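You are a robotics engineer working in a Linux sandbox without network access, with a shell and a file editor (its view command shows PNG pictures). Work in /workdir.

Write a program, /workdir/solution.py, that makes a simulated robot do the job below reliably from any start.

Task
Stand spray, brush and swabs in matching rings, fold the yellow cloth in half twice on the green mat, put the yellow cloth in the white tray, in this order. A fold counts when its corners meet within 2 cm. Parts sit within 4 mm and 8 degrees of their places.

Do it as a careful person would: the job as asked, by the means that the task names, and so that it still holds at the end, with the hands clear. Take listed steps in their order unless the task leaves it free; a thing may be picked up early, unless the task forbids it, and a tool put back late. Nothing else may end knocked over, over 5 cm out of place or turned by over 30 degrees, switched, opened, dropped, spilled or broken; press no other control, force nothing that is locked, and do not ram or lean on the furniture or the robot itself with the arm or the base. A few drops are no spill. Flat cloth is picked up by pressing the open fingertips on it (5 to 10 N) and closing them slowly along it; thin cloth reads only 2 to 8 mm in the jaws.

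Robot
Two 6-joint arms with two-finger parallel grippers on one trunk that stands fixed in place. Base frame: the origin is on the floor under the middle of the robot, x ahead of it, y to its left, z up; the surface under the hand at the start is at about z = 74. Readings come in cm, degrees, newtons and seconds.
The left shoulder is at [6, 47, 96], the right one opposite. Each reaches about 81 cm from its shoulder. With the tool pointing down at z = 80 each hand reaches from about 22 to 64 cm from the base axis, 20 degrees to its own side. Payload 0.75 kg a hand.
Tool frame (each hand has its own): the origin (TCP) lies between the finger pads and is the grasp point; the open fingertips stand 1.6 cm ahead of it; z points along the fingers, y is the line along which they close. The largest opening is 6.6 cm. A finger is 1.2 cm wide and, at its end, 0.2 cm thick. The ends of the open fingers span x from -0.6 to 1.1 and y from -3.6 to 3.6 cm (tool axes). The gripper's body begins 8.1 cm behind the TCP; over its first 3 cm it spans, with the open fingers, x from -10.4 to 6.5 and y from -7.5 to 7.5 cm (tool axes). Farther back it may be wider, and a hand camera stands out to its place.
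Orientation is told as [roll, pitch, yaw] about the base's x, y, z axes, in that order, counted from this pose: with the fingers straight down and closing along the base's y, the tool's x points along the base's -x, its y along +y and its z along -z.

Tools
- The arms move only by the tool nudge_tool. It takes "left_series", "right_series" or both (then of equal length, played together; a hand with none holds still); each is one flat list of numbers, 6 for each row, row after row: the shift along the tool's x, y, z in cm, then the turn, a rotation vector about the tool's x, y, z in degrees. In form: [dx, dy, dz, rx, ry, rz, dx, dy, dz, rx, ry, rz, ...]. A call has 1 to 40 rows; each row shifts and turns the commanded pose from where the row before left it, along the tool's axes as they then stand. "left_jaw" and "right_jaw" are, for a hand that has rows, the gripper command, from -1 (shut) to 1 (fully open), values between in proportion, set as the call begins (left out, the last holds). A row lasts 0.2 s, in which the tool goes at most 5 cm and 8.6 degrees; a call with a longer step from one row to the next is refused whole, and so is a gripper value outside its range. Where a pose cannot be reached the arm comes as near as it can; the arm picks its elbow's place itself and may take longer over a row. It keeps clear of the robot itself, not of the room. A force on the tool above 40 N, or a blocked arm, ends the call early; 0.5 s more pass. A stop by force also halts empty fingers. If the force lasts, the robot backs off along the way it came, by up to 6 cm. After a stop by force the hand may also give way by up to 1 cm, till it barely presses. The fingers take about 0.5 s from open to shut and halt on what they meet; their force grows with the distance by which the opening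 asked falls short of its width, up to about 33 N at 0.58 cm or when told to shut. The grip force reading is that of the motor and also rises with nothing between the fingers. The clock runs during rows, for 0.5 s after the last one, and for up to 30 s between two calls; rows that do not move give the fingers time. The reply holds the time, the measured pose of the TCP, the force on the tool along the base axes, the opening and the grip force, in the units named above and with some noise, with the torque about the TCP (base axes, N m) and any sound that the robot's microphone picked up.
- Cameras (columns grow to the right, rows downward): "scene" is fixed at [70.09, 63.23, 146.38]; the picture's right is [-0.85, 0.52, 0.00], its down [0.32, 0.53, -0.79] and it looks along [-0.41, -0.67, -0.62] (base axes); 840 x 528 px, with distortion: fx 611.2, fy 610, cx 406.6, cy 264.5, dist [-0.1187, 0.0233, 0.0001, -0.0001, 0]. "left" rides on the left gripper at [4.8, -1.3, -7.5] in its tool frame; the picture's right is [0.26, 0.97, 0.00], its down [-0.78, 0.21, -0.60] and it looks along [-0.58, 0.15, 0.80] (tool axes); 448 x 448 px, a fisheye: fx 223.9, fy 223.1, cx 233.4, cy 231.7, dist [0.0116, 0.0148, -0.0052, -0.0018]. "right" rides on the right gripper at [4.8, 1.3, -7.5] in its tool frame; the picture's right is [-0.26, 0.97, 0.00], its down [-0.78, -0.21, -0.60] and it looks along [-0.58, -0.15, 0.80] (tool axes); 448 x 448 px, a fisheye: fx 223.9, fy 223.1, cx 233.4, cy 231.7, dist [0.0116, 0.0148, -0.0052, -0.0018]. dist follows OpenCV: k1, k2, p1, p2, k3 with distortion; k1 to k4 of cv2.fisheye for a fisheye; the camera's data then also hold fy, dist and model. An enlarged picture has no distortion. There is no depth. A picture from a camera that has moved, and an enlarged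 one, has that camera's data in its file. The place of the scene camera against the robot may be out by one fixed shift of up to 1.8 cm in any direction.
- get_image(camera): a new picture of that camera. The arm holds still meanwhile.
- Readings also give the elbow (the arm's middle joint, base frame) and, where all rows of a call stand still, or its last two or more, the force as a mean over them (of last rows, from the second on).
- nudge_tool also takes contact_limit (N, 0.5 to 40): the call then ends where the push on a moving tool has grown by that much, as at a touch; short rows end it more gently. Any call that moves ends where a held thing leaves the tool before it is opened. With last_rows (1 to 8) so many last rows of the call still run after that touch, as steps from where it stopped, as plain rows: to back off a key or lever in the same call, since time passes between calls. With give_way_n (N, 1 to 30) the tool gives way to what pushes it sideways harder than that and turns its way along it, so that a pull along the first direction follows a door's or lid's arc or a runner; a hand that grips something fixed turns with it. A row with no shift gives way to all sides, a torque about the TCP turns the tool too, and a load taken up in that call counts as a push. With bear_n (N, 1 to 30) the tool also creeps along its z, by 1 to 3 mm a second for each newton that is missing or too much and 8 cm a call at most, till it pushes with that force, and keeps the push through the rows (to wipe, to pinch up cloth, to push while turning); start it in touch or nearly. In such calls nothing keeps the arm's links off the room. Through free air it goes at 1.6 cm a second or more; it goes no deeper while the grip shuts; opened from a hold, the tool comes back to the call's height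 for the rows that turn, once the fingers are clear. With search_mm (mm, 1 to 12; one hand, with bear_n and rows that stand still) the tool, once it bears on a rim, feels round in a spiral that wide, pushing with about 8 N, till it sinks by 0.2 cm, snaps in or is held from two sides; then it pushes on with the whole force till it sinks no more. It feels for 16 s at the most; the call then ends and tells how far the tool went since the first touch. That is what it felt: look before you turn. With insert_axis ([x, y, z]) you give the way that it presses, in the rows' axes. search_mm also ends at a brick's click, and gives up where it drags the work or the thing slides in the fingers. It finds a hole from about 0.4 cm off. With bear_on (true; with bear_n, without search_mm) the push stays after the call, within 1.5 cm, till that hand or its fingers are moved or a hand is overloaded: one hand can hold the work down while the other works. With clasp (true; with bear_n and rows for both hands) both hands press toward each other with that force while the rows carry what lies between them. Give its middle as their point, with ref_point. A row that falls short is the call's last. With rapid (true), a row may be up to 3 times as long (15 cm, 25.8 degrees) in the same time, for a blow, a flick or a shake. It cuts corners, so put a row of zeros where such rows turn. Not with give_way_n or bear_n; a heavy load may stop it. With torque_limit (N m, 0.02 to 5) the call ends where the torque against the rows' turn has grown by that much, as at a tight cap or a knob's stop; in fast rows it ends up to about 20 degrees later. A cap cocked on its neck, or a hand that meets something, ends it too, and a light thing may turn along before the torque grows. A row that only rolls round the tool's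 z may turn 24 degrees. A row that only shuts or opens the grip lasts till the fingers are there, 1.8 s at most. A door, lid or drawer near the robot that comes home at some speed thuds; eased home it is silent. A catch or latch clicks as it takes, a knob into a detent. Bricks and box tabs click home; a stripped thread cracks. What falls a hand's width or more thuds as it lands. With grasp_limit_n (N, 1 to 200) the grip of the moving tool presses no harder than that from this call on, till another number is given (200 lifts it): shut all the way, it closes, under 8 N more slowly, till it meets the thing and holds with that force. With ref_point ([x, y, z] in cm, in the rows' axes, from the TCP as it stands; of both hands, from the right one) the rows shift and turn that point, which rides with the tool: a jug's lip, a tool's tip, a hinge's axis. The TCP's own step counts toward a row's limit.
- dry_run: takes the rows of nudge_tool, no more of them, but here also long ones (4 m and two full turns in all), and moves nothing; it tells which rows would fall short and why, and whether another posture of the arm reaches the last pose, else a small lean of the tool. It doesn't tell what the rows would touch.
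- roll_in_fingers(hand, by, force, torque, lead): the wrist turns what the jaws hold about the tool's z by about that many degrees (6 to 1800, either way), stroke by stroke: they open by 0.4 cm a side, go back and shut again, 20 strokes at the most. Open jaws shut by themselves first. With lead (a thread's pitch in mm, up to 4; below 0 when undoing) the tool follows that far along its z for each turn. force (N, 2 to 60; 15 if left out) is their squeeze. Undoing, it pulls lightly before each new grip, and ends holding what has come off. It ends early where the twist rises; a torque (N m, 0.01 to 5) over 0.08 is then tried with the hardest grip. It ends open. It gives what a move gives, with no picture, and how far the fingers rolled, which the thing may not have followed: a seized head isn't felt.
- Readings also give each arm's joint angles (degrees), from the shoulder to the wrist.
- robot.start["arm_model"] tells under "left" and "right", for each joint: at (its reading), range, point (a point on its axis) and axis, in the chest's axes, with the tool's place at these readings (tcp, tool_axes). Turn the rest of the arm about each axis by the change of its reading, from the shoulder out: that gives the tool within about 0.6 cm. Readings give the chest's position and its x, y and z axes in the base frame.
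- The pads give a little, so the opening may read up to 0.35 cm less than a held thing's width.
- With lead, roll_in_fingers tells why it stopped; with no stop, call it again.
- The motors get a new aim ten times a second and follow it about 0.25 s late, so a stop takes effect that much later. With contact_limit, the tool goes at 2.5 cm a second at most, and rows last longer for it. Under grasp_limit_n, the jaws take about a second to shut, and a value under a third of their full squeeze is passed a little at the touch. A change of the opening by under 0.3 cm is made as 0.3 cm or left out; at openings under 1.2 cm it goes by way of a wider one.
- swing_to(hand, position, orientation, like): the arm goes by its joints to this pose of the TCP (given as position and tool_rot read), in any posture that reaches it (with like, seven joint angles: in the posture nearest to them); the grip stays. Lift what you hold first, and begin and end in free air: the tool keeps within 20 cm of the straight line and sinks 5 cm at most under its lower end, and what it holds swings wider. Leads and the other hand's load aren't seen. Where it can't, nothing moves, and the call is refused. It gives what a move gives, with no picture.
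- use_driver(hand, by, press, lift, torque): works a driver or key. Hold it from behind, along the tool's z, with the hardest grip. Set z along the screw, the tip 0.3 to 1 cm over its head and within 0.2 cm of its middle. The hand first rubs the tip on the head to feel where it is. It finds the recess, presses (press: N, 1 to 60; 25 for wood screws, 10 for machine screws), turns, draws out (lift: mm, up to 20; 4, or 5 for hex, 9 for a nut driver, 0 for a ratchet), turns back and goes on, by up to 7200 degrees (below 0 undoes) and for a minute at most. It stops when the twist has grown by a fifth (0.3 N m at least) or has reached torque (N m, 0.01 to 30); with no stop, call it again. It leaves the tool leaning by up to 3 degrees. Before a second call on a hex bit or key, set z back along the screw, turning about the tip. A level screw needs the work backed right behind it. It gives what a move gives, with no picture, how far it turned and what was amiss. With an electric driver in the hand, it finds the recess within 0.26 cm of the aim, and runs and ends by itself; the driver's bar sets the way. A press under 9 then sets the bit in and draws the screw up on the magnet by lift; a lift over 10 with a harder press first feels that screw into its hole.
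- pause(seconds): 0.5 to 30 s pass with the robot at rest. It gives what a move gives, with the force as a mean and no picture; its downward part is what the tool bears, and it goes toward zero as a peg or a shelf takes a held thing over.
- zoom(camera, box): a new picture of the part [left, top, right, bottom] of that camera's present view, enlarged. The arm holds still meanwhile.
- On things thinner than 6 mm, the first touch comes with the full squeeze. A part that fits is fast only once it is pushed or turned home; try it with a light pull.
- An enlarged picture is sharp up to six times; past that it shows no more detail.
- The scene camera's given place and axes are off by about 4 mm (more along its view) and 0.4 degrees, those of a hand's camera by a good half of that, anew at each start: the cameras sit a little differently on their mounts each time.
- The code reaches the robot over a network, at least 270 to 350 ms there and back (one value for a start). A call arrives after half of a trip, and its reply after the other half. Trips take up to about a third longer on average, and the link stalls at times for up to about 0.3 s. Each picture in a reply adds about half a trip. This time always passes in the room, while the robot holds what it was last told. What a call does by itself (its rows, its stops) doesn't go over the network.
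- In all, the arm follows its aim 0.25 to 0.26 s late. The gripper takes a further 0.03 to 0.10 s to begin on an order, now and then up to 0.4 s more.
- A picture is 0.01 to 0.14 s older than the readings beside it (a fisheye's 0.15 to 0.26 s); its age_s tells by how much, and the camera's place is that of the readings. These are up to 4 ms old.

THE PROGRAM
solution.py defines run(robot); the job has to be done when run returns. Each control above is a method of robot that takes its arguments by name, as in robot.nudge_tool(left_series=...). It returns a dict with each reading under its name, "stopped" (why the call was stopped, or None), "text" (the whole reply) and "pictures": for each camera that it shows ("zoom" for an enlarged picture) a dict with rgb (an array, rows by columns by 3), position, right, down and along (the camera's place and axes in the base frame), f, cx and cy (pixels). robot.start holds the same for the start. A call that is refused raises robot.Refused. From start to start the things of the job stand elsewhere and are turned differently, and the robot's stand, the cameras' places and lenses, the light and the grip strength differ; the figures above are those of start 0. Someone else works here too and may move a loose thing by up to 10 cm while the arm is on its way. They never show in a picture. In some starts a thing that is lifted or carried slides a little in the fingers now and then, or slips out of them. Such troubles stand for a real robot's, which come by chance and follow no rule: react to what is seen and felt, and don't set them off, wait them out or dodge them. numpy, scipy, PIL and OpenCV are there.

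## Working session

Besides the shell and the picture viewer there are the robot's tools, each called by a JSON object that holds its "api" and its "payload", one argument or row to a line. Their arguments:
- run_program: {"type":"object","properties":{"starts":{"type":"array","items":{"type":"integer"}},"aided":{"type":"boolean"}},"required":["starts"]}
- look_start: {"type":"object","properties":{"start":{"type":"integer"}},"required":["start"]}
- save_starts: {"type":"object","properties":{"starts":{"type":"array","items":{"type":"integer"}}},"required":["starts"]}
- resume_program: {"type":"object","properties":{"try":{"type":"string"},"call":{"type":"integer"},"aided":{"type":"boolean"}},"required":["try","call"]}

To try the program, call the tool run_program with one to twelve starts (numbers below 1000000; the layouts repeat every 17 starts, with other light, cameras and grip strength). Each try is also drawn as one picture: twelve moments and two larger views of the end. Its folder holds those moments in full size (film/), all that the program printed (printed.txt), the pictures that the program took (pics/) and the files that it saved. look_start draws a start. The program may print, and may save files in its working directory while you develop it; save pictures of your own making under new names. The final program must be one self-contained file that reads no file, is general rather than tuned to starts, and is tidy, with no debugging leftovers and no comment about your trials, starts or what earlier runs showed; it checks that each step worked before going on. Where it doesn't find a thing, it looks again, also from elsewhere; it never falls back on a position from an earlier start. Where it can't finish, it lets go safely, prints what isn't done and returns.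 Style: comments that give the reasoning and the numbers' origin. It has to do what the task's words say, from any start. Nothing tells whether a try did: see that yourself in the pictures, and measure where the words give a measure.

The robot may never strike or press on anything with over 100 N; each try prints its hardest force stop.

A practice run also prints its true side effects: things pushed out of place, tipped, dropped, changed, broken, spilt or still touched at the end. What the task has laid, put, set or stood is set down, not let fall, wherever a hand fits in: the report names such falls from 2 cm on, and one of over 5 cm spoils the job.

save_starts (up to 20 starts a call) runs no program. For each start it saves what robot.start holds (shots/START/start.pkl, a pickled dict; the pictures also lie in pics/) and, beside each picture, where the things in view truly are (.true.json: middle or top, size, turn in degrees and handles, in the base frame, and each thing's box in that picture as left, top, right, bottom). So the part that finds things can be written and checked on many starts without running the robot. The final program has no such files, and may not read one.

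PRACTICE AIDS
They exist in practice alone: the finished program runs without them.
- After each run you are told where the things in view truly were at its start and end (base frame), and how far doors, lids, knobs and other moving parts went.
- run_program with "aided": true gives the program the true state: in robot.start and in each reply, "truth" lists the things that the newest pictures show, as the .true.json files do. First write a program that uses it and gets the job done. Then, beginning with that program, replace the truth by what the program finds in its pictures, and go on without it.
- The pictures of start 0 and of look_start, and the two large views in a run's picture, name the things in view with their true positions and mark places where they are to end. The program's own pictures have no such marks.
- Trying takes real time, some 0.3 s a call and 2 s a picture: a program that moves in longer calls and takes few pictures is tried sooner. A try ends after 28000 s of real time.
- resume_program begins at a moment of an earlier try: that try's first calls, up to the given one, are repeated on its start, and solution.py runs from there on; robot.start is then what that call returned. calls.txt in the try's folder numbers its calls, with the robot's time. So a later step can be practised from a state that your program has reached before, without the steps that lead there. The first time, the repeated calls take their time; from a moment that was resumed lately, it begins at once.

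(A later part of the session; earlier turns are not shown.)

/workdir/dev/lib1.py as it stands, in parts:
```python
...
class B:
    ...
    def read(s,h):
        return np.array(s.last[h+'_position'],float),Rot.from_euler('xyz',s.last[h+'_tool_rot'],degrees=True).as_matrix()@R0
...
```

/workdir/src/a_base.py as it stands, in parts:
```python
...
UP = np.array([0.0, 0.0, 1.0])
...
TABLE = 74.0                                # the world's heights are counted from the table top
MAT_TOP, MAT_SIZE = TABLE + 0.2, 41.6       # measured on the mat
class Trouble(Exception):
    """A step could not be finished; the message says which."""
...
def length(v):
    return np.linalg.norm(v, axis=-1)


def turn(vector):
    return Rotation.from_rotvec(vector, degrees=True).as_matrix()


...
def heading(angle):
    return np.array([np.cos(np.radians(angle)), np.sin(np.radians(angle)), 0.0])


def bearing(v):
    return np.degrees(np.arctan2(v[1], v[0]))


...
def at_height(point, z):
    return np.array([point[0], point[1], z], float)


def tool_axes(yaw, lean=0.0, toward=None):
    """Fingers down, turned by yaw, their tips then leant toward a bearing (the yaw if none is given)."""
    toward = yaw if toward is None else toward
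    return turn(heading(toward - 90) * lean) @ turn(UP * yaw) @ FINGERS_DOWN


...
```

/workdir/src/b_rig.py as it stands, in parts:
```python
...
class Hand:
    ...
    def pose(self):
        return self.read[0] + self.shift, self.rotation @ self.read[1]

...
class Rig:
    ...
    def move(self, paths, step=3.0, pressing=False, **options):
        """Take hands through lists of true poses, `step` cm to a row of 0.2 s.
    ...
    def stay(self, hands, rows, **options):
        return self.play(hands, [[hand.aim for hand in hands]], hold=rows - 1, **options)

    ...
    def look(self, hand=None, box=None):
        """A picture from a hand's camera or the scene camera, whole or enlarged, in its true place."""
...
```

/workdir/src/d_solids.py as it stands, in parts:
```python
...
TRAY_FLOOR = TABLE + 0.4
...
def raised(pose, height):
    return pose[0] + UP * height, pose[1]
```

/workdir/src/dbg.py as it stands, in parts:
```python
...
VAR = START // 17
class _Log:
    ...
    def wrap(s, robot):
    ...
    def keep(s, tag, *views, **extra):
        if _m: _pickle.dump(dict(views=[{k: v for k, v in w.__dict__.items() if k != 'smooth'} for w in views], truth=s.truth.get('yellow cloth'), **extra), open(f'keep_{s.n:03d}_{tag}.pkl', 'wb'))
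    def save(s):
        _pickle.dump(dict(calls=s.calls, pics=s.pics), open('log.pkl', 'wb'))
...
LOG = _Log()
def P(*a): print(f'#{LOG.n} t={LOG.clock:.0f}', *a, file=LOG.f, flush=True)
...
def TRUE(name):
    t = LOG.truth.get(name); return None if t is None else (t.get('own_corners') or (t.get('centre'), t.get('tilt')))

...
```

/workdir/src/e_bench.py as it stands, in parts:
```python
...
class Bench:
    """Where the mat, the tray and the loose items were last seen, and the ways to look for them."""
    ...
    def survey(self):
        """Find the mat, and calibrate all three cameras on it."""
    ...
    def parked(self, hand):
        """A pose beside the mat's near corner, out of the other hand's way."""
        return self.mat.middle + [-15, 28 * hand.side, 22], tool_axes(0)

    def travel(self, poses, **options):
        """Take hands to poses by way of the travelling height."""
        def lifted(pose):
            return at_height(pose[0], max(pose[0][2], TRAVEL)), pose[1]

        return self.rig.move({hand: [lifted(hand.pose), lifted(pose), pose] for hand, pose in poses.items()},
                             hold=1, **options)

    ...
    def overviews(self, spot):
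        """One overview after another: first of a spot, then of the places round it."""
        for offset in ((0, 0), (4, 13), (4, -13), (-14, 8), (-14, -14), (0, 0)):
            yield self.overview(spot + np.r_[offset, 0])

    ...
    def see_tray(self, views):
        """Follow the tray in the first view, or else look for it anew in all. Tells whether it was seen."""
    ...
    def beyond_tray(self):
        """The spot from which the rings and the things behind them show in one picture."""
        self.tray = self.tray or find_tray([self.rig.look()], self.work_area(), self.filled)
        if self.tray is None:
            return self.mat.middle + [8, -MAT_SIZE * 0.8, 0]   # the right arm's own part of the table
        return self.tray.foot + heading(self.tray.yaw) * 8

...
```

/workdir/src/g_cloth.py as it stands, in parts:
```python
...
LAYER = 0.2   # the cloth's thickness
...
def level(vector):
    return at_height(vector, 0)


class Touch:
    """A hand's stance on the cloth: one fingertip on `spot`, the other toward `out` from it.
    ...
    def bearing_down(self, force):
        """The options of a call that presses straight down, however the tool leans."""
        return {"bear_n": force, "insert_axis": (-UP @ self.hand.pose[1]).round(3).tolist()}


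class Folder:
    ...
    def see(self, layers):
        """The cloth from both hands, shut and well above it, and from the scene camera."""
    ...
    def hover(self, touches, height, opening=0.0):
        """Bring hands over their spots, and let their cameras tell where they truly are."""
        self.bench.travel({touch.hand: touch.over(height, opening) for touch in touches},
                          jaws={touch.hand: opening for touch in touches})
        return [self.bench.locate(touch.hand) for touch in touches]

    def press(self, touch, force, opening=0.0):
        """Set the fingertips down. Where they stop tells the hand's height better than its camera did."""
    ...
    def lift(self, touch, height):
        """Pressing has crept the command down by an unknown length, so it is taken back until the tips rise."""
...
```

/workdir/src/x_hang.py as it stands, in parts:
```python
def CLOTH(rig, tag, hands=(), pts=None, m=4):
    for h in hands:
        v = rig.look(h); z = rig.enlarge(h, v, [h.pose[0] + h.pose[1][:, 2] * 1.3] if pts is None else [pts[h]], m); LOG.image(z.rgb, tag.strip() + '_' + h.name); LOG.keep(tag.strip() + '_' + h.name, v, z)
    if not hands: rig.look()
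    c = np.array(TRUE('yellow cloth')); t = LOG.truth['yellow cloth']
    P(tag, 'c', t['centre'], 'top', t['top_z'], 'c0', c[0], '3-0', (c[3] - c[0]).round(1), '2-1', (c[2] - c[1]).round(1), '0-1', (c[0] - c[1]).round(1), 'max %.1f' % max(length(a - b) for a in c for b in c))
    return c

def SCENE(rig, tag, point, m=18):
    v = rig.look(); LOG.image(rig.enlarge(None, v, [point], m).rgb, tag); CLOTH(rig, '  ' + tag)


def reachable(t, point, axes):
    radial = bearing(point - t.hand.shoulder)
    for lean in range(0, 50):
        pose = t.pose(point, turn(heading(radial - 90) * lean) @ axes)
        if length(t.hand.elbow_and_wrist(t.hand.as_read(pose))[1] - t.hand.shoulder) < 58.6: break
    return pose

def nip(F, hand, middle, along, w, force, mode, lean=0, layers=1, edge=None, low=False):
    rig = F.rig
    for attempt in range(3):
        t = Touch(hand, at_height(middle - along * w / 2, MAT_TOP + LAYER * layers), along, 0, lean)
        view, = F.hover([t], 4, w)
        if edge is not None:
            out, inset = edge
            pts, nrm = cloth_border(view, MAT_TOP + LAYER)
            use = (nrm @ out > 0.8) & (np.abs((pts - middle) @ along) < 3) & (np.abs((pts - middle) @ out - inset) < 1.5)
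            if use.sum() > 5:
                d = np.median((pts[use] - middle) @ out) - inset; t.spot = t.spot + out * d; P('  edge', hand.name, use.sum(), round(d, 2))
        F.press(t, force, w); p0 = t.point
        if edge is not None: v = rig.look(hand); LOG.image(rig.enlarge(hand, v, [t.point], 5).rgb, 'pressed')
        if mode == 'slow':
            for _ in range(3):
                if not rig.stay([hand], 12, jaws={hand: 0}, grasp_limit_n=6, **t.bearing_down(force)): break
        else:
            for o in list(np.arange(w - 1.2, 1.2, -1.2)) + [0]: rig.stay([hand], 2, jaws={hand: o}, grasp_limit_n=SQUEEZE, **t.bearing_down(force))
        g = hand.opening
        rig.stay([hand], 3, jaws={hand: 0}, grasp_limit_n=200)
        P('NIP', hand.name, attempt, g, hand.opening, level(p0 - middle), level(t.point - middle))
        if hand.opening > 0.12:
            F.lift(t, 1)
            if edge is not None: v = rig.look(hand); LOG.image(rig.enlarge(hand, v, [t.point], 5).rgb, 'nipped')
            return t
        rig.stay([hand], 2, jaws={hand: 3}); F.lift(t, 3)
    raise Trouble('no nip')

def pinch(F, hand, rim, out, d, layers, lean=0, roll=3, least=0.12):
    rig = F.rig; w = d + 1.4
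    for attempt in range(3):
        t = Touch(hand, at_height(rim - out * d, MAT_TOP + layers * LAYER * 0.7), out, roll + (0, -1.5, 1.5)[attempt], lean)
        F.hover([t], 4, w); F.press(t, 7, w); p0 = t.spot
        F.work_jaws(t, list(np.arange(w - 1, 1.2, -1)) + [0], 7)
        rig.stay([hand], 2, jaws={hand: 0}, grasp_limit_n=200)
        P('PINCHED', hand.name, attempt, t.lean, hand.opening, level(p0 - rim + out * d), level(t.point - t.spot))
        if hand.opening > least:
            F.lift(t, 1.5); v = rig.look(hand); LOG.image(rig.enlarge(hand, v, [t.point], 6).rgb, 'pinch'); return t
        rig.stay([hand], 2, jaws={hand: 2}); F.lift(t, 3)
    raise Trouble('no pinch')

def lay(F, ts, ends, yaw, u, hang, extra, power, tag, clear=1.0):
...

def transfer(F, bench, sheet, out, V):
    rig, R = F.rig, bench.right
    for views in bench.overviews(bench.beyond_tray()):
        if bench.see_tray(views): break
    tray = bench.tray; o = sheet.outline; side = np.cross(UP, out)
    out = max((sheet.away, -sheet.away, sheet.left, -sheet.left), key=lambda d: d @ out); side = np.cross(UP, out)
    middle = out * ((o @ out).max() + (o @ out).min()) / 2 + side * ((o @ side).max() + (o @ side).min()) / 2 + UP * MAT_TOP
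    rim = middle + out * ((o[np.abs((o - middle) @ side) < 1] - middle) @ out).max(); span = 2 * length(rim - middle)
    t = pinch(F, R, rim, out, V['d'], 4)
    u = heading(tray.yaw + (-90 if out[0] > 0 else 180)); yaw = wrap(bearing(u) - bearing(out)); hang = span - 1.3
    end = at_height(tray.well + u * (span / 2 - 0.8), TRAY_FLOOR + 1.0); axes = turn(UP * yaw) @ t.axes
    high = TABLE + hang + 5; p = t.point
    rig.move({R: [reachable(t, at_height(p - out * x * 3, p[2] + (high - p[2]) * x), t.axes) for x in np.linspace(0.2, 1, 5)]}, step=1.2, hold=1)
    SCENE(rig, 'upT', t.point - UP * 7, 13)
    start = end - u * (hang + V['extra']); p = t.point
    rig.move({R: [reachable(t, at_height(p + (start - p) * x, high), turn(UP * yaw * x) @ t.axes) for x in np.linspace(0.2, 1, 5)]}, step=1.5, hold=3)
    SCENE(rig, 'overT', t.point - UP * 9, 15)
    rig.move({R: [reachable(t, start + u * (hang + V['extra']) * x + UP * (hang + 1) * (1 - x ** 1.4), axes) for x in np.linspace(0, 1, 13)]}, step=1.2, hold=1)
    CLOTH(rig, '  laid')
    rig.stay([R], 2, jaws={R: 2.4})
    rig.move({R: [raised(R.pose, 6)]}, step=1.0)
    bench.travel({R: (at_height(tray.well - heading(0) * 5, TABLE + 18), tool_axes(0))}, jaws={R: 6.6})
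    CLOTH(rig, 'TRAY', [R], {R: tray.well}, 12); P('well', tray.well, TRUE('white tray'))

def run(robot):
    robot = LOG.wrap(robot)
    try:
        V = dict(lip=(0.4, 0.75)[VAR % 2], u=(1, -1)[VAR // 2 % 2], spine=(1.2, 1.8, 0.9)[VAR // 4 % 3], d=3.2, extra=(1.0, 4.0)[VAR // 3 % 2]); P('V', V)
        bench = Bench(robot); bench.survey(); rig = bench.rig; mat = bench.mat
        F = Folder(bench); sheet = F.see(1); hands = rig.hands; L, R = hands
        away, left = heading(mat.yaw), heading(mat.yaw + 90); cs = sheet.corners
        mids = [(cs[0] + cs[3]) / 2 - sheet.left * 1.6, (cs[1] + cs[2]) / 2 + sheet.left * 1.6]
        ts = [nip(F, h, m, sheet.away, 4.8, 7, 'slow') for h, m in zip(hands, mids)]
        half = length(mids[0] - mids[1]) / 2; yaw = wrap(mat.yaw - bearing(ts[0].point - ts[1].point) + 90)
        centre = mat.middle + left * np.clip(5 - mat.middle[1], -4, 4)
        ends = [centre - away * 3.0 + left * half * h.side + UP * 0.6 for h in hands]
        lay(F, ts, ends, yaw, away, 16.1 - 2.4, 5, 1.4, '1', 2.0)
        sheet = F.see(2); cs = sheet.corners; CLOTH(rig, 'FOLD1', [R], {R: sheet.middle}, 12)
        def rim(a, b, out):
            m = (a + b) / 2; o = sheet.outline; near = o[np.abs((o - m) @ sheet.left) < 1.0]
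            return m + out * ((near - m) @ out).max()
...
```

```bash
cd /workdir/src; cp x_hang.py old/x_hang_021.py; python3 - <<'EOF'
s = open('x_hang.py').read()
a, b = s.index('def nip('), s.index('def pinch(')
s = s[:a] + '''def nip(F, hand, middle, along, w, V, ks):
    rig = F.rig; force = V['force']
    for attempt in range(4):
        t = Touch(hand, at_height(middle - along * w / 2, MAT_TOP + LAYER), along)
        F.hover([t], 4, w); F.press(t, force, w); p0 = t.point; gs = []
        c = np.array(TRUE('yellow cloth')); before = (c[ks[0]] + c[ks[1]]) / 2
        if V['mode'] == 'slow':
            for _ in range(3):
                st = rig.stay([hand], 14, jaws={hand: 0}, grasp_limit_n=7.9, **t.bearing_down(force)); gs.append(hand.opening)
                if not st: break
        else:
            for o in list(np.arange(w - 0.5, 1.1, -0.5)) + [0]: rig.stay([hand], 1, jaws={hand: o}, grasp_limit_n=200, **t.bearing_down(force)); gs.append(hand.opening)
        rig.stay([hand], 3, jaws={hand: 0}, grasp_limit_n=200); g = hand.opening
        F.lift(t, 2.0); rig.look(); c = np.array(TRUE('yellow cloth')); off = ((c[ks[0]] + c[ks[1]]) / 2 - t.point) @ along
        v = rig.look(hand); LOG.keep('nip_' + hand.name, v, rig.look(), point=t.point)
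        P('NIP', hand.name, attempt, gs[-2:], g, hand.opening, 'aim err %.2f' % ((p0 - before) @ along), 'ASYM %.2f' % off, 'span %.1f' % length(c[ks[0]] - c[ks[1]]))
        if hand.opening > 0.12 and abs(off) < 0.8: return t
        t.spot = at_height(t.point, MAT_TOP + LAYER); F.press(t, 4)
        rig.stay([hand], 4, jaws={hand: w + 0.5}, **t.bearing_down(4)); F.lift(t, 3); rig.look()
        c = np.array(TRUE('yellow cloth')); P('  reopened span %.1f' % length(c[ks[0]] - c[ks[1]]), LOG.truth['yellow cloth']['top_z'])
        m = (c[ks[0]] + c[ks[1]]) / 2; middle = middle + along * ((m - middle) @ along + np.clip(off, -0.3, 0.3))
    raise Trouble('no nip')

''' + s[b:]
s = s[:s.index('def transfer(')] + '''def transfer(F, bench, sheet, out, V):
    rig, R = F.rig, bench.right
    for views in bench.overviews(bench.beyond_tray()):
        if bench.see_tray(views): break
    tray = bench.tray; o = sheet.outline
    out = max((sheet.away, -sheet.away, sheet.left, -sheet.left), key=lambda d: d @ out); side = np.cross(UP, out)
    middle = out * ((o @ out).max() + (o @ out).min()) / 2 + side * ((o @ side).max() + (o @ side).min()) / 2 + UP * MAT_TOP
    rim = middle + out * ((o[np.abs((o - middle) @ side) < 1] - middle) @ out).max(); span = 2 * length(rim - middle)
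    t = pinch(F, R, rim, out, 3.6, 4); p = t.point
    u = heading(tray.yaw - 90); yaw = wrap(bearing(u) - bearing(out)); hang = span - 1.3
    end = at_height(tray.well + u * (9.9 - 2.0), TRAY_FLOOR + 1.0); axes = turn(UP * yaw) @ t.axes
    if V['carry'] == 'drag':
        H = 10; mid = at_height(end - u * 9, TABLE + H)
        rig.move({R: [reachable(t, at_height(p + out * 2, TABLE + H), t.axes), reachable(t, mid, axes)]}, step=1.2, hold=1)
        SCENE(rig, 'overT', t.point - UP * 7, 15)
        rig.move({R: [reachable(t, end - u * 9 * (1 - x) + UP * (mid[2] - end[2]) * (1 - x ** 1.4), axes) for x in np.linspace(0.1, 1, 10)]}, step=1.0, hold=1)
    else:
        high = TABLE + hang + 5; start = end - u * (hang + 2)
        rig.move({R: [reachable(t, at_height(p - out * x * 3, p[2] + (high - p[2]) * x), t.axes) for x in np.linspace(0.2, 1, 5)] + [reachable(t, at_height(start, high), axes)]}, step=1.2, hold=3)
        SCENE(rig, 'overT', t.point - UP * 9, 15)
        rig.move({R: [reachable(t, start + u * (hang + 2) * x + UP * (hang + 1) * (1 - x ** 1.4), axes) for x in np.linspace(0, 1, 13)]}, step=1.2, hold=1)
    CLOTH(rig, '  laid')
    rig.stay([R], 2, jaws={R: 2.4})
    rig.move({R: [raised(R.pose, 6)]}, step=1.0)
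    bench.travel({R: (at_height(tray.well - heading(0) * 5, TABLE + 18), tool_axes(0))}, jaws={R: 6.6})
    CLOTH(rig, 'TRAY', [R], {R: tray.well}, 12); P('well', tray.well, TRUE('white tray'))

def flip(F, bench, sheet, V):
    rig, R = F.rig, bench.right; o = sheet.outline; away, left = sheet.away, sheet.left; cs = sheet.corners
    m = cs[1] + away * V['e']; rim = m - left * ((o[np.abs((o - m) @ away) < 1] - m) @ -left).max()
    t = pinch(F, R, rim, -left, 3.2, 2); p = t.point; depth = 2.0; H = V['H']
    top = at_height(p + left * V['fwd'], MAT_TOP + H)
    rig.move({R: [reachable(t, p + level(top - p) * x ** 2 + UP * (top - p)[2] * x, t.axes) for x in np.linspace(0.2, 1, 6)]}, step=1.2, hold=1)
    SCENE(rig, 'up2', t.point - UP * 7 + left * 3, 16); c = np.array(TRUE('yellow cloth'))
    end = at_height((c[0] + c[3]) / 2 + away * V['e'] - left * depth, MAT_TOP + 1.2)
    for k in range(3):
        p = t.point
        rig.move({R: [reachable(t, p + level(end - p) * np.sin(a) + UP * (end - p)[2] * (1 - np.cos(a) ** 1.3), t.axes) for a in np.linspace(0.1, 1.57, 12)]}, step=1.0, hold=1)
        SCENE(rig, 'down2', t.point - left * 6, 14); c = np.array(TRUE('yellow cloth'))
        err = level((c[0] + c[3] - c[1] - c[2]) / 2)
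        if length(err) < 0.6 or k == 2: break
        end = end + err * min(1, 2.5 / length(err))
        rig.move({R: [reachable(t, t.point + UP * 4 - left * 1, t.axes), reachable(t, t.point + UP * 9 - left * 6, t.axes)]}, step=1.2)
    rig.move({R: [(R.pose[0] + left * 0.7 + UP * 0.3, R.pose[1])]}, step=0.5, hold=1, jaws={R: 2.6})
    rig.move({R: [raised(R.pose, 5)]}, step=1.0)

def run(robot):
    robot = LOG.wrap(robot)
    try:
        H, fwd = ((17, 0), (12, 6), (8, 8))[VAR % 3]
        V = dict(mode=('slow', 'steps')[VAR % 2], force=(5, 9)[VAR // 2 % 2], e=(5.5, 8)[VAR // 3 % 2], H=H, fwd=fwd, carry=('drag', 'hang')[VAR // 6 % 2]); P('V', V)
        bench = Bench(robot); bench.survey(); rig = bench.rig; mat = bench.mat
        F = Folder(bench); sheet = F.see(1); hands = rig.hands; L, R = hands
        away, left = heading(mat.yaw), heading(mat.yaw + 90); cs = sheet.corners
        mids = [(cs[0] + cs[3]) / 2 - sheet.left * 1.6, (cs[1] + cs[2]) / 2 + sheet.left * 1.6]
        ts = [nip(F, h, m, sheet.away, 4.8, V, ks) for h, m, ks in zip(hands, mids, ((0, 3), (1, 2)))]
        half = length(mids[0] - mids[1]) / 2; yaw = wrap(mat.yaw - bearing(ts[0].point - ts[1].point) + 90)
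        centre = mat.middle - left * 3.5
        ends = [centre - away * 3.0 + left * half * h.side + UP * 0.6 for h in hands]
        lay(F, ts, ends, yaw, away, 16.1 - 2.4, 5, 1.4, '1', 2.0)
        sheet = F.see(2); CLOTH(rig, 'FOLD1', [R], {R: sheet.middle}, 12)
        bench.travel({L: bench.parked(L)}, step=4.0)
        flip(F, bench, sheet, V)
        sheet = F.see(4); CLOTH(rig, 'FOLD2', [R], {R: sheet.middle}, 11)
        bench.travel({L: bench.parked(L)}, step=4.0)
        transfer(F, bench, sheet, -left, V)
    except Exception as e:
        import traceback; P('TROUBLE', traceback.format_exc()[-700:])
    finally:
        LOG.save()
'''
open('x_hang.py', 'w').write(s)
EOF
./mk.sh b_rig.py c_mat.py d_solids.py e_bench.py f_items.py g_cloth.py x_hang.py
```

```text
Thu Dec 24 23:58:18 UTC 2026
```

{"api": "run_program", "payload": {
  "starts": [0,24,38,64,70,100,105,128,141,153,177,191],
  "aided": true
}}

```text
start 0: the program ran to its end; ended at 192 s after 110 calls; force stops 0; side effects: none; picture: runs/022_start0/film.png
truly, at the start (base frame, cm): screen spray middle [61.4, -45.0, 79.6], turned 40.0 degrees; dust brush middle [69.0, -16.5, 78.2], turned 88.0 degrees; swab tube middle [67.9, -31.0, 78.0], turned -88.0 degrees; yellow cloth middle [46.0, 7.0, 74.3], its own corners [[27.6, 22.0, 74.3], [31.1, -10.2, 74.3], [63.3, -7.4, 74.3], [59.8, 24.8, 74.3]], 100% lying open; green mat top [47.3, 8.0, 74.2], turned 90.0 degrees; white tray top [39.1, -25.0, 74.4], turned 90.0 degrees; battery cell middle [34.8, -43.0, 75.5], turned -90.0 degrees; battery cell middle [38.8, -43.0, 75.5], turned 90.0 degrees; white tray middle [41.8, -25.0, 75.7], turned -90.0 degrees; battery cell middle [42.8, -43.0, 75.5], turned 90.0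 degrees; battery cell middle [46.8, -43.0, 75.5], turned -90.0 degrees; cell rest middle [44.8, -43.0, 74.5], turned -90.0 degrees; battery cell middle [50.8, -43.0, 75.5], turned -90.0 degrees; battery cell middle [54.8, -43.0, 75.5], turned 90.0 degrees; lower battery shell middle [44.8, -64.0, 74.6], turned -90.0 degrees
truly, at the end (base frame, cm): screen spray middle [61.4, -45.0, 79.6], turned 40.0 degrees; dust brush middle [69.0, -16.5, 78.2], turned 88.0 degrees; swab tube middle [67.9, -31.0, 78.0], turned -88.0 degrees; yellow cloth middle [38.8, -26.8, 74.9], its own corners [[31.6, -21.0, 74.5], [30.0, -17.1, 74.6], [30.7, -19.0, 74.7], [33.1, -20.7, 74.5]], 30% lying open; green mat top [47.3, 8.0, 74.2], turned 90.0 degrees; white tray top [39.1, -25.1, 74.4], turned 90.0 degrees; white tray middle [41.8, -25.1, 75.7], turned -90.0 degrees; battery cell middle [34.8, -43.0, 75.5], turned -90.0 degrees; battery cell middle [38.8, -43.0, 75.5], turned 90.0 degrees; battery cell middle [42.8, -43.0, 75.5], turned 90.0 degrees; cell rest middle [44.8, -43.0, 74.5], turned -90.0 degrees; battery cell middle [46.8, -43.0, 75.5], turned -90.0 degrees; battery cell middle [50.8, -43.0, 75.5], turned -90.0 degrees; battery cell middle [54.8, -43.0, 75.5], turned 90.0 degrees; port board middle [48.8, 58.8, 75.6], turned -90.0 degrees; phone battery middle [48.7, 65.4, 75.7], turned -90.0 degrees

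start 24: the program ran to its end; ended at 234 s after 139 calls; force stops 1, the hardest at 40 N; side effects: none; picture: runs/022_start24/film.png
truly, at the start (base frame, cm): screen spray middle [67.1, -28.9, 79.6], turned -89.0 degrees; dust brush middle [61.1, -39.8, 78.2], turned 88.0 degrees; swab tube middle [60.5, -25.8, 78.0], turned -92.0 degrees; yellow cloth middle [49.2, 7.8, 74.3], its own corners [[32.6, 24.6, 74.3], [32.7, -7.7, 74.3], [65.0, -8.3, 74.3], [64.9, 24.0, 74.3]], 100% lying open; green mat top [47.3, 8.0, 74.2], turned 90.0 degrees; white tray top [39.1, -25.0, 74.4], turned 90.0 degrees; minus contact middle [35.6, -83.1, 75.5], turned -90.0 degrees; bridge contact middle [42.2, -83.1, 75.5], turned -90.0 degrees; contact rest middle [44.8, -85.5, 74.5], turned -90.0 degrees; lower battery shell middle [44.8, -64.0, 74.6], turned -90.0 degrees; white tray middle [41.8, -25.0, 75.7], turned -90.0 degrees; upper battery shell middle [56.3, -64.0, 74.7], turned -90.0 degrees; battery cell middle [34.8, -43.0, 75.5], turned -90.0 degrees; battery cell middle [38.8, -43.0, 75.5], turned 90.0 degrees
truly, at the end (base frame, cm): screen spray middle [67.1, -28.9, 79.6], turned -89.0 degrees; dust brush middle [61.1, -39.8, 78.2], turned 88.0 degrees; swab tube middle [60.5, -25.8, 78.0], turned -92.0 degrees; yellow cloth middle [39.0, -29.3, 75.3], its own corners [[30.3, -27.1, 74.7], [30.2, -19.0, 75.1], [29.7, -22.1, 75.7], [31.4, -27.1, 74.5]], 26% lying open; green mat top [47.3, 8.0, 74.2], turned 90.0 degrees; white tray top [39.1, -25.8, 74.4], turned 91.0 degrees; white tray middle [41.8, -25.8, 75.7], turned -89.0 degrees; battery cell middle [34.8, -43.0, 75.5], turned -90.0 degrees; battery cell middle [38.8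, -43.0, 75.5], turned 90.0 degrees; battery cell middle [42.8, -43.0, 75.5], turned 90.0 degrees; cell rest middle [44.8, -43.0, 74.5], turned -90.0 degrees; battery cell middle [46.8, -43.0, 75.5], turned -90.0 degrees; battery cell middle [50.8, -43.0, 75.5], turned -90.0 degrees; battery cell middle [54.8, -43.0, 75.5], turned 90.0 degrees; port board middle [48.8, 58.8, 75.6], turned -90.0 degrees; loudspeaker middle [54.7, 58.8, 75.7], turned -90.0 degrees

start 38: the program ran to its end; ended at 197 s after 113 calls; force stops 0; side effects: none; picture: runs/022_start38/film.png
truly, at the start (base frame, cm): screen spray middle [63.7, -40.5, 79.6], turned -136.0 degrees; dust brush middle [59.7, -25.6, 78.2], turned -145.0 degrees; swab tube middle [68.8, -22.5, 78.0], turned -136.0 degrees; yellow cloth middle [47.5, 6.2, 74.3], its own corners [[29.7, 21.9, 74.3], [32.0, -10.4, 74.3], [64.2, -8.8, 74.3], [62.0, 23.4, 74.3]], 100% lying open; green mat top [47.3, 3.0, 74.2], turned 90.0 degrees; white tray top [39.1, -30.0, 74.4], turned 90.0 degrees; minus contact middle [35.6, -88.1, 75.5], turned -90.0 degrees; bridge contact middle [42.2, -88.1, 75.5], turned -90.0 degrees; lower battery shell middle [44.8, -69.0, 74.6], turned -90.0 degrees; contact rest middle [44.8, -90.5, 74.5], turned -90.0 degrees; battery cell middle [34.8, -48.0, 75.5], turned -90.0 degrees; upper battery shell middle [56.3, -69.0, 74.7], turned -90.0 degrees; battery cell middle [38.8, -48.0, 75.5], turned 90.0 degrees; battery cell middle [42.8, -48.0, 75.5], turned 90.0 degrees; cell rest middle [44.8, -48.0, 74.5], turned -90.0 degrees
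truly, at the end (base frame, cm): screen spray middle [63.7, -40.5, 79.6], turned -136.0 degrees; dust brush middle [59.7, -25.6, 78.2], turned -145.0 degrees; swab tube middle [68.8, -22.5, 78.0], turned -136.0 degrees; yellow cloth middle [39.2, -27.9, 75.2], its own corners [[31.7, -20.2, 76.5], [33.7, -15.5, 74.3], [33.6, -37.0, 74.5], [32.5, -20.3, 74.8]], 34% lying open; green mat top [47.3, 3.0, 74.2], turned 90.0 degrees; white tray top [39.1, -30.2, 74.4], turned 90.0 degrees; white tray middle [41.8, -30.2, 75.7], turned -90.0 degrees; battery cell middle [34.8, -48.0, 75.5], turned -90.0 degrees; battery cell middle [38.8, -48.0, 75.5], turned 90.0 degrees; battery cell middle [42.8, -48.0, 75.5], turned 90.0 degrees; cell rest middle [44.8, -48.0, 74.5], turned -90.0 degrees; battery cell middle [46.8, -48.0, 75.5], turned -90.0 degrees; battery cell middle [50.8, -48.0, 75.5], turned -90.0 degrees; battery cell middle [54.8, -48.0, 75.5], turned 90.0 degrees; port board middle [48.8, 53.8, 75.6], turned -90.0 degrees; loudspeaker middle [54.7, 53.8, 75.7], turned -90.0 degrees

start 64: the program ran to its end; ended at 225 s after 125 calls; force stops 0; side effects: none; picture: runs/022_start64/film.png
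truly, at the start (base frame, cm): screen spray middle [66.5, -18.6, 79.6], turned 165.0 degrees; dust brush middle [65.7, -30.4, 78.2], turned -76.0 degrees; swab tube middle [60.9, -41.2, 78.0], turned 7.0 degrees; yellow cloth middle [45.7, 5.7, 74.3], its own corners [[27.6, 21.0, 74.3], [30.5, -11.2, 74.3], [62.7, -9.0, 74.3], [59.8, 23.2, 74.3]], 100% lying open; green mat top [47.3, 8.0, 74.2], turned 90.0 degrees; white tray top [39.1, -25.0, 74.4], turned 90.0 degrees; white tray middle [41.8, -25.0, 75.7], turned -90.0 degrees; battery cell middle [38.8, -43.0, 75.5], turned 90.0 degrees; battery cell middle [34.8, -43.0, 75.5], turned -90.0 degrees; battery cell middle [42.8, -43.0, 75.5], turned 90.0 degrees; battery cell middle [46.8, -43.0, 75.5], turned -90.0 degrees; cell rest middle [44.8, -43.0, 74.5], turned -90.0 degrees; battery cell middle [50.8, -43.0, 75.5], turned -90.0 degrees; battery cell middle [54.8, -43.0, 75.5], turned 90.0 degrees
truly, at the end (base frame, cm): screen spray middle [66.5, -18.6, 79.6], turned 165.0 degrees; dust brush middle [65.7, -30.4, 78.2], turned -76.0 degrees; swab tube middle [60.9, -41.2, 78.0], turned 7.0 degrees; yellow cloth middle [38.5, -26.3, 75.2], its own corners [[30.0, -23.2, 74.6], [31.1, -15.1, 75.6], [29.5, -19.3, 74.5], [32.1, -21.5, 74.5]], 30% lying open; green mat top [47.3, 8.0, 74.2], turned 90.0 degrees; white tray top [39.1, -25.0, 74.4], turned 90.0 degrees; white tray middle [41.8, -25.0, 75.7], turned -90.0 degrees; battery cell middle [34.8, -43.0, 75.5], turned -90.0 degrees; battery cell middle [38.8, -43.0, 75.5], turned 90.0 degrees; battery cell middle [42.8, -43.0, 75.5], turned 90.0 degrees; cell rest middle [44.8, -43.0, 74.5], turned -90.0 degrees; battery cell middle [46.8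, -43.0, 75.5], turned -90.0 degrees; battery cell middle [50.8, -43.0, 75.5], turned -90.0 degrees; battery cell middle [54.8, -43.0, 75.5], turned 90.0 degrees; port board middle [48.8, 58.8, 75.6], turned -90.0 degrees; loudspeaker middle [54.7, 58.8, 75.7], turned -90.0 degrees

start 70: the program ran to its end; ended at 236 s after 127 calls; force stops 0; side effects: none; picture: runs/022_start70/film.png
truly, at the start (base frame, cm): screen spray middle [71.4, -23.9, 79.6], turned 0.0 degrees; dust brush middle [58.7, -35.9, 78.2], turned -178.0 degrees; swab tube middle [58.8, -26.3, 78.0], turned -145.0 degrees; yellow cloth middle [50.5, -1.5, 74.3], its own corners [[31.9, 13.1, 74.3], [35.9, -18.9, 74.3], [68.0, -15.5, 74.3], [64.0, 16.5, 74.3]], 100% lying open; green mat top [47.3, -2.0, 74.2], turned 90.0 degrees; white tray top [39.1, -35.0, 74.4], turned 90.0 degrees; white tray middle [41.8, -35.0, 75.7], turned -90.0 degrees; battery cell middle [42.8, -53.0, 75.5], turned 90.0 degrees; battery cell middle [46.8, -53.0, 75.5], turned -90.0 degrees; battery cell middle [38.8, -53.0, 75.5], turned 90.0 degrees; battery cell middle [50.8, -53.0, 75.5], turned -90.0 degrees; battery cell middle [34.8, -53.0, 75.5], turned -90.0 degrees; cell rest middle [44.8, -53.0, 74.5], turned -90.0 degrees; battery cell middle [54.8, -53.0, 75.5], turned 90.0 degrees
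truly, at the end (base frame, cm): screen spray middle [71.4, -23.9, 79.6], turned 0.0 degrees; dust brush middle [58.7, -35.9, 78.2], turned -178.0 degrees; swab tube middle [58.8, -26.3, 78.0], turned -145.0 degrees; yellow cloth middle [38.4, -36.8, 75.0], its own corners [[30.9, -28.9, 74.7], [30.5, -28.7, 74.9], [31.1, -30.3, 75.1], [31.7, -28.5, 74.5]], 26% lying open; green mat top [47.3, -2.0, 74.2], turned 90.0 degrees; white tray top [39.1, -35.0, 74.4], turned 90.0 degrees; white tray middle [41.8, -35.1, 75.7], turned -90.0 degrees; battery cell middle [34.8, -53.0, 75.5], turned -90.0 degrees; battery cell middle [38.8, -53.0, 75.5], turned 90.0 degrees; battery cell middle [42.8, -53.0, 75.5], turned 90.0 degrees; cell rest middle [44.8, -53.0, 74.5], turned -90.0 degrees; battery cell middle [46.8, -53.0, 75.5], turned -90.0 degrees; battery cell middle [50.8, -53.0, 75.5], turned -90.0 degrees; battery cell middle [54.8, -53.0, 75.5], turned 90.0 degrees; port board middle [48.8, 48.8, 75.6], turned -90.0 degrees; phone battery middle [48.7, 55.4, 75.7], turned -90.0 degrees

start 100: the program ran to its end; ended at 245 s after 147 calls; force stops 0; side effects: none; picture: runs/022_start100/film.png
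truly, at the start (base frame, cm): screen spray middle [65.6, -42.1, 79.6], turned 99.0 degrees; dust brush middle [62.4, -29.7, 78.2], turned -149.0 degrees; swab tube middle [59.4, -42.3, 78.0], turned 51.0 degrees; yellow cloth middle [46.4, 0.3, 74.3], its own corners [[29.2, 16.6, 74.3], [30.3, -15.7, 74.3], [62.6, -15.3, 74.3], [61.5, 17.0, 74.3]], 100% lying open; green mat top [47.3, -2.0, 74.2], turned 90.0 degrees; white tray top [39.1, -35.0, 74.4], turned 90.0 degrees; battery cell middle [34.8, -53.0, 75.5], turned -90.0 degrees; battery cell middle [38.8, -53.0, 75.5], turned 90.0 degrees; white tray middle [41.8, -35.0, 75.7], turned -90.0 degrees; battery cell middle [42.8, -53.0, 75.5], turned 90.0 degrees; battery cell middle [46.8, -53.0, 75.5], turned -90.0 degrees; cell rest middle [44.8, -53.0, 74.5], turned -90.0 degrees; battery cell middle [50.8, -53.0, 75.5], turned -90.0 degrees; battery cell middle [54.8, -53.0, 75.5], turned 90.0 degrees
truly, at the end (base frame, cm): screen spray middle [65.6, -42.1, 79.6], turned 99.0 degrees; dust brush middle [62.4, -29.7, 78.2], turned -149.0 degrees; swab tube middle [59.4, -42.3, 78.0], turned 51.0 degrees; yellow cloth middle [38.4, -37.1, 74.9], its own corners [[30.1, -30.9, 74.5], [29.5, -27.8, 74.5], [32.3, -27.4, 75.2], [30.7, -32.5, 74.5]], 29% lying open; green mat top [47.3, -2.0, 74.2], turned 90.0 degrees; white tray top [39.1, -35.1, 74.4], turned 90.0 degrees; white tray middle [41.8, -35.1, 75.7], turned -90.0 degrees; battery cell middle [34.8, -53.0, 75.5], turned -90.0 degrees; battery cell middle [38.8, -53.0, 75.5], turned 90.0 degrees; battery cell middle [42.8, -53.0, 75.5], turned 90.0 degrees; cell rest middle [44.8, -53.0, 74.5], turned -90.0 degrees; battery cell middle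 [46.8, -53.0, 75.5], turned -90.0 degrees; battery cell middle [50.8, -53.0, 75.5], turned -90.0 degrees; battery cell middle [54.8, -53.0, 75.5], turned 90.0 degrees; port board middle [48.8, 48.8, 75.6], turned -90.0 degrees; phone battery middle [48.7, 55.4, 75.7], turned -90.0 degrees

start 105: the program ran to its end; ended at 197 s after 108 calls; force stops 1, the hardest at 40 N; side effects: none; picture: runs/022_start105/film.png
truly, at the start (base frame, cm): screen spray middle [63.0, -22.0, 79.6], turned 85.0 degrees; dust brush middle [58.3, -20.8, 78.2], turned 3.0 degrees; swab tube middle [67.3, -28.1, 78.0], turned 127.0 degrees; yellow cloth middle [45.0, 7.6, 74.3], its own corners [[26.8, 22.7, 74.3], [30.0, -9.4, 74.3], [62.2, -6.9, 74.3], [58.9, 25.3, 74.3]], 100% lying open; green mat top [47.3, 8.0, 74.2], turned 90.0 degrees; white tray top [39.1, -25.0, 74.4], turned 90.0 degrees; white tray middle [41.8, -25.0, 75.7], turned -90.0 degrees; battery cell middle [42.8, -43.0, 75.5], turned 90.0 degrees; battery cell middle [38.8, -43.0, 75.5], turned 90.0 degrees; battery cell middle [46.8, -43.0, 75.5], turned -90.0 degrees; battery cell middle [34.8, -43.0, 75.5], turned -90.0 degrees; cell rest middle [44.8, -43.0, 74.5], turned -90.0 degrees; battery cell middle [50.8, -43.0, 75.5], turned -90.0 degrees; battery cell middle [54.8, -43.0, 75.5], turned 90.0 degrees
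truly, at the end (base frame, cm): screen spray middle [63.0, -22.0, 79.6], turned 85.0 degrees; dust brush middle [58.3, -20.8, 78.2], turned 3.0 degrees; swab tube middle [67.3, -28.1, 78.0], turned 127.0 degrees; yellow cloth middle [39.2, -27.1, 75.8], its own corners [[33.7, -25.3, 75.4], [31.2, -18.1, 74.5], [31.8, -18.8, 74.7], [36.0, -24.0, 74.5]], 24% lying open; green mat top [47.3, 8.0, 74.2], turned 90.0 degrees; white tray top [39.1, -25.0, 74.4], turned 90.0 degrees; white tray middle [41.8, -25.0, 75.7], turned -90.0 degrees; battery cell middle [34.8, -43.0, 75.5], turned -90.0 degrees; battery cell middle [38.8, -43.0, 75.5], turned 90.0 degrees; battery cell middle [42.8, -43.0, 75.5], turned 90.0 degrees; cell rest middle [44.8, -43.0, 74.5], turned -90.0 degrees; battery cell middle [46.8, -43.0, 75.5], turned -90.0 degrees; battery cell middle [50.8, -43.0, 75.5], turned -90.0 degrees; battery cell middle [54.8, -43.0, 75.5], turned 90.0 degrees; port board middle [48.8, 58.8, 75.6], turned -90.0 degrees; loudspeaker middle [54.7, 58.8, 75.7], turned -90.0 degrees

start 128: the program ran to its end; ended at 310 s after 198 calls; force stops 2, the hardest at 44 N; side effects: polish cloth is still touched; picture: runs/022_start128/film.png
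truly, at the start (base frame, cm): screen spray middle [60.0, -22.8, 79.6], turned 149.0 degrees; dust brush middle [60.8, -35.2, 78.2], turned -93.0 degrees; swab tube middle [68.4, -33.7, 78.0], turned -13.0 degrees; yellow cloth middle [45.0, 10.9, 74.3], its own corners [[26.7, 25.9, 74.3], [30.1, -6.2, 74.3], [62.2, -3.5, 74.3], [58.8, 28.6, 74.3]], 100% lying open; green mat top [47.3, 8.0, 74.2], turned 90.0 degrees; white tray top [39.1, -25.0, 74.4], turned 90.0 degrees; battery cell middle [42.8, -43.0, 75.5], turned 90.0 degrees; battery cell middle [38.8, -43.0, 75.5], turned 90.0 degrees; battery cell middle [46.8, -43.0, 75.5], turned -90.0 degrees; battery cell middle [34.8, -43.0, 75.5], turned -90.0 degrees; cell rest middle [44.8, -43.0, 74.5], turned -90.0 degrees; battery cell middle [50.8, -43.0, 75.5], turned -90.0 degrees; battery cell middle [54.8, -43.0, 75.5], turned 90.0 degrees; white tray middle [41.8, -25.0, 75.7], turned -90.0 degrees; lower battery shell middle [44.8, -64.0, 74.6], turned -90.0 degrees; upper battery shell middle [56.3, -64.0, 74.7], turned -90.0 degrees
truly, at the end (base frame, cm): screen spray middle [60.0, -22.8, 79.6], turned 149.0 degrees; dust brush middle [60.8, -35.2, 78.2], turned -93.0 degrees; swab tube middle [68.4, -33.7, 78.0], turned -13.0 degrees; yellow cloth middle [39.2, -2.1, 75.2], its own corners [[27.5, -0.5, 74.4], [34.3, -14.3, 77.2], [35.4, -12.1, 77.7], [38.1, 15.9, 74.3]], 36% lying open; green mat top [47.3, 8.0, 74.2], turned 90.0 degrees; white tray top [39.6, 14.5, 74.8], turned 103.0 degrees; white tray middle [42.2, 15.1, 76.1], turned -77.0 degrees; battery cell middle [38.8, -43.0, 75.5], turned 90.0 degrees; battery cell middle [42.8, -43.0, 75.5], turned 90.0 degrees; battery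 cell middle [34.8, -43.0, 75.5], turned -90.0 degrees; cell rest middle [44.8, -43.0, 74.5], turned -90.0 degrees; battery cell middle [46.8, -43.0, 75.5], turned -90.0 degrees; port board middle [48.8, 58.8, 75.6], turned -90.0 degrees; battery cell middle [50.8, -43.0, 75.5], turned -90.0 degrees; battery cell middle [54.8, -43.0, 75.5], turned 90.0 degrees; phone battery middle [48.7, 65.4, 75.7], turned -90.0 degrees

start 141: the program ran to its end; ended at 193 s after 110 calls; force stops 1, the hardest at 40 N; side effects: none; picture: runs/022_start141/film.png
truly, at the start (base frame, cm): screen spray middle [72.9, -24.1, 79.6], turned 88.0 degrees; dust brush middle [60.4, -28.3, 78.2], turned -36.0 degrees; swab tube middle [61.7, -41.7, 78.0], turned 133.0 degrees; yellow cloth middle [48.7, -3.0, 74.3], its own corners [[29.2, 10.5, 74.3], [35.2, -21.3, 74.3], [67.0, -16.0, 74.3], [61.1, 15.8, 74.3]], 100% lying open; green mat top [47.3, -2.0, 74.2], turned 90.0 degrees; white tray top [39.1, -35.0, 74.4], turned 90.0 degrees; white tray middle [41.8, -35.0, 75.7], turned -90.0 degrees; battery cell middle [34.8, -53.0, 75.5], turned -90.0 degrees; battery cell middle [38.8, -53.0, 75.5], turned 90.0 degrees; battery cell middle [42.8, -53.0, 75.5], turned 90.0 degrees; battery cell middle [46.8, -53.0, 75.5], turned -90.0 degrees; cell rest middle [44.8, -53.0, 74.5], turned -90.0 degrees; battery cell middle [50.8, -53.0, 75.5], turned -90.0 degrees; battery cell middle [54.8, -53.0, 75.5], turned 90.0 degrees
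truly, at the end (base frame, cm): screen spray middle [72.9, -24.1, 79.6], turned 88.0 degrees; dust brush middle [60.4, -28.3, 78.2], turned -36.0 degrees; swab tube middle [61.7, -41.7, 78.0], turned 133.0 degrees; yellow cloth middle [40.3, -28.2, 75.7], its own corners [[39.3, -11.7, 74.3], [39.6, -13.4, 74.5], [35.4, -42.2, 74.5], [34.9, -27.9, 74.5]], 38% lying open; green mat top [47.3, -2.0, 74.2], turned 90.0 degrees; white tray top [39.1, -35.0, 74.4], turned 90.0 degrees; white tray middle [41.8, -35.0, 75.7], turned -90.0 degrees; battery cell middle [34.8, -53.0, 75.5], turned -90.0 degrees; battery cell middle [38.8, -53.0, 75.5], turned 90.0 degrees; battery cell middle [42.8, -53.0, 75.5], turned 90.0 degrees; cell rest middle [44.8, -53.0, 74.5], turned -90.0 degrees; battery cell middle [46.8, -53.0, 75.5], turned -90.0 degrees; battery cell middle [50.8, -53.0, 75.5], turned -90.0 degrees; battery cell middle [54.8, -53.0, 75.5], turned 90.0 degrees; phone battery middle [48.7, 55.4, 75.7], turned -90.0 degrees; module rest middle [53.3, 53.0, 74.7], turned -90.0 degrees

start 153: the program ran to its end; ended at 259 s after 146 calls; force stops 0; side effects: none; picture: runs/022_start153/film.png
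truly, at the start (base frame, cm): screen spray middle [61.4, -45.0, 79.6], turned 40.0 degrees; dust brush middle [69.0, -16.5, 78.2], turned 88.0 degrees; swab tube middle [67.9, -31.0, 78.0], turned -88.0 degrees; yellow cloth middle [46.0, 7.0, 74.3], its own corners [[27.6, 22.0, 74.3], [31.1, -10.2, 74.3], [63.3, -7.4, 74.3], [59.8, 24.8, 74.3]], 100% lying open; green mat top [47.3, 8.0, 74.2], turned 90.0 degrees; white tray top [39.1, -25.0, 74.4], turned 90.0 degrees; white tray middle [41.8, -25.0, 75.7], turned -90.0 degrees; battery cell middle [42.8, -43.0, 75.5], turned 90.0 degrees; battery cell middle [38.8, -43.0, 75.5], turned 90.0 degrees; battery cell middle [46.8, -43.0, 75.5], turned -90.0 degrees; battery cell middle [34.8, -43.0, 75.5], turned -90.0 degrees; cell rest middle [44.8, -43.0, 74.5], turned -90.0 degrees; battery cell middle [50.8, -43.0, 75.5], turned -90.0 degrees; battery cell middle [54.8, -43.0, 75.5], turned 90.0 degrees
truly, at the end (base frame, cm): screen spray middle [61.4, -45.0, 79.6], turned 40.0 degrees; dust brush middle [69.0, -16.5, 78.2], turned 88.0 degrees; swab tube middle [67.9, -31.0, 78.0], turned -88.0 degrees; yellow cloth middle [38.5, -27.0, 75.7], its own corners [[32.1, -26.8, 74.5], [30.0, -19.4, 74.7], [30.3, -20.2, 74.7], [33.8, -26.7, 74.5]], 24% lying open; green mat top [47.3, 8.0, 74.2], turned 90.0 degrees; white tray top [39.1, -25.0, 74.4], turned 90.0 degrees; white tray middle [41.8, -25.0, 75.7], turned -90.0 degrees; battery cell middle [34.8, -43.0, 75.5], turned -90.0 degrees; battery cell middle [38.8, -43.0, 75.5], turned 90.0 degrees; battery cell middle [42.8, -43.0, 75.5], turned 90.0 degrees; cell rest middle [44.8, -43.0, 74.5], turned -90.0 degrees; battery cell middle [46.8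, -43.0, 75.5], turned -90.0 degrees; battery cell middle [50.8, -43.0, 75.5], turned -90.0 degrees; battery cell middle [54.8, -43.0, 75.5], turned 90.0 degrees; port board middle [48.8, 58.8, 75.6], turned -90.0 degrees; phone battery middle [48.7, 65.4, 75.7], turned -90.0 degrees

start 177: the program ran to its end; ended at 192 s after 112 calls; force stops 0; side effects: none; picture: runs/022_start177/film.png
truly, at the start (base frame, cm): screen spray middle [67.1, -28.9, 79.6], turned -89.0 degrees; dust brush middle [61.1, -39.8, 78.2], turned 88.0 degrees; swab tube middle [60.6, -25.8, 78.0], turned -92.0 degrees; yellow cloth middle [49.2, 7.8, 74.3], its own corners [[32.6, 24.6, 74.3], [32.7, -7.7, 74.3], [65.0, -8.3, 74.3], [64.9, 24.0, 74.3]], 100% lying open; green mat top [47.3, 8.0, 74.2], turned 90.0 degrees; white tray top [39.1, -25.0, 74.4], turned 90.0 degrees; white tray middle [41.8, -25.0, 75.7], turned -90.0 degrees; battery cell middle [34.8, -43.0, 75.5], turned -90.0 degrees; battery cell middle [38.8, -43.0, 75.5], turned 90.0 degrees; battery cell middle [42.8, -43.0, 75.5], turned 90.0 degrees; battery cell middle [46.8, -43.0, 75.5], turned -90.0 degrees; cell rest middle [44.8, -43.0, 74.5], turned -90.0 degrees; battery cell middle [50.8, -43.0, 75.5], turned -90.0 degrees; battery cell middle [54.8, -43.0, 75.5], turned 90.0 degrees
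truly, at the end (base frame, cm): screen spray middle [67.1, -28.9, 79.6], turned -89.0 degrees; dust brush middle [61.1, -39.8, 78.2], turned 88.0 degrees; swab tube middle [60.6, -25.8, 78.0], turned -92.0 degrees; yellow cloth middle [38.9, -28.1, 75.7], its own corners [[34.5, -26.5, 74.6], [35.5, -20.2, 74.7], [31.1, -19.4, 74.6], [35.0, -27.9, 74.5]], 24% lying open; green mat top [47.3, 8.0, 74.2], turned 90.0 degrees; white tray top [39.0, -25.2, 74.4], turned 90.0 degrees; white tray middle [41.7, -25.2, 75.7], turned -90.0 degrees; battery cell middle [34.8, -43.0, 75.5], turned -90.0 degrees; battery cell middle [38.8, -43.0, 75.5], turned 90.0 degrees; battery cell middle [42.8, -43.0, 75.5], turned 90.0 degrees; cell rest middle [44.8, -43.0, 74.5], turned -90.0 degrees; battery cell middle [46.8, -43.0, 75.5], turned -90.0 degrees; battery cell middle [50.8, -43.0, 75.5], turned -90.0 degrees; battery cell middle [54.8, -43.0, 75.5], turned 90.0 degrees; port board middle [48.8, 58.8, 75.6], turned -90.0 degrees; phone battery middle [48.7, 65.4, 75.7], turned -90.0 degrees

start 191: the program ran to its end; ended at 206 s after 126 calls; force stops 0; side effects: none; picture: runs/022_start191/film.png
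truly, at the start (base frame, cm): screen spray middle [63.7, -40.5, 79.6], turned -136.0 degrees; dust brush middle [59.7, -25.6, 78.2], turned -145.0 degrees; swab tube middle [68.8, -22.5, 78.0], turned -136.0 degrees; yellow cloth middle [47.5, 6.2, 74.3], its own corners [[29.7, 21.9, 74.3], [32.0, -10.4, 74.3], [64.2, -8.8, 74.3], [62.0, 23.4, 74.3]], 100% lying open; green mat top [47.3, 3.0, 74.2], turned 90.0 degrees; white tray top [39.1, -30.0, 74.4], turned 90.0 degrees; white tray middle [41.8, -30.0, 75.7], turned -90.0 degrees; battery cell middle [34.8, -48.0, 75.5], turned -90.0 degrees; battery cell middle [38.8, -48.0, 75.5], turned 90.0 degrees; battery cell middle [42.8, -48.0, 75.5], turned 90.0 degrees; battery cell middle [46.8, -48.0, 75.5], turned -90.0 degrees; cell rest middle [44.8, -48.0, 74.5], turned -90.0 degrees; battery cell middle [50.8, -48.0, 75.5], turned -90.0 degrees; battery cell middle [54.8, -48.0, 75.5], turned 90.0 degrees
truly, at the end (base frame, cm): screen spray middle [63.7, -40.5, 79.6], turned -136.0 degrees; dust brush middle [59.7, -25.6, 78.2], turned -145.0 degrees; swab tube middle [68.8, -22.5, 78.0], turned -136.0 degrees; yellow cloth middle [38.6, -32.4, 75.2], its own corners [[30.7, -29.4, 74.7], [30.5, -21.3, 74.5], [30.4, -22.5, 74.7], [31.4, -29.6, 74.5]], 30% lying open; green mat top [47.3, 3.0, 74.2], turned 90.0 degrees; white tray top [39.1, -30.0, 74.4], turned 90.0 degrees; white tray middle [41.8, -30.0, 75.7], turned -90.0 degrees; battery cell middle [34.8, -48.0, 75.5], turned -90.0 degrees; battery cell middle [38.8, -48.0, 75.5], turned 90.0 degrees; battery cell middle [42.8, -48.0, 75.5], turned 90.0 degrees; cell rest middle [44.8, -48.0, 74.5], turned -90.0 degrees; battery cell middle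 [46.8, -48.0, 75.5], turned -90.0 degrees; battery cell middle [50.8, -48.0, 75.5], turned -90.0 degrees; battery cell middle [54.8, -48.0, 75.5], turned 90.0 degrees; port board middle [48.8, 53.8, 75.6], turned -90.0 degrees; phone battery middle [48.7, 60.4, 75.7], turned -90.0 degrees
```

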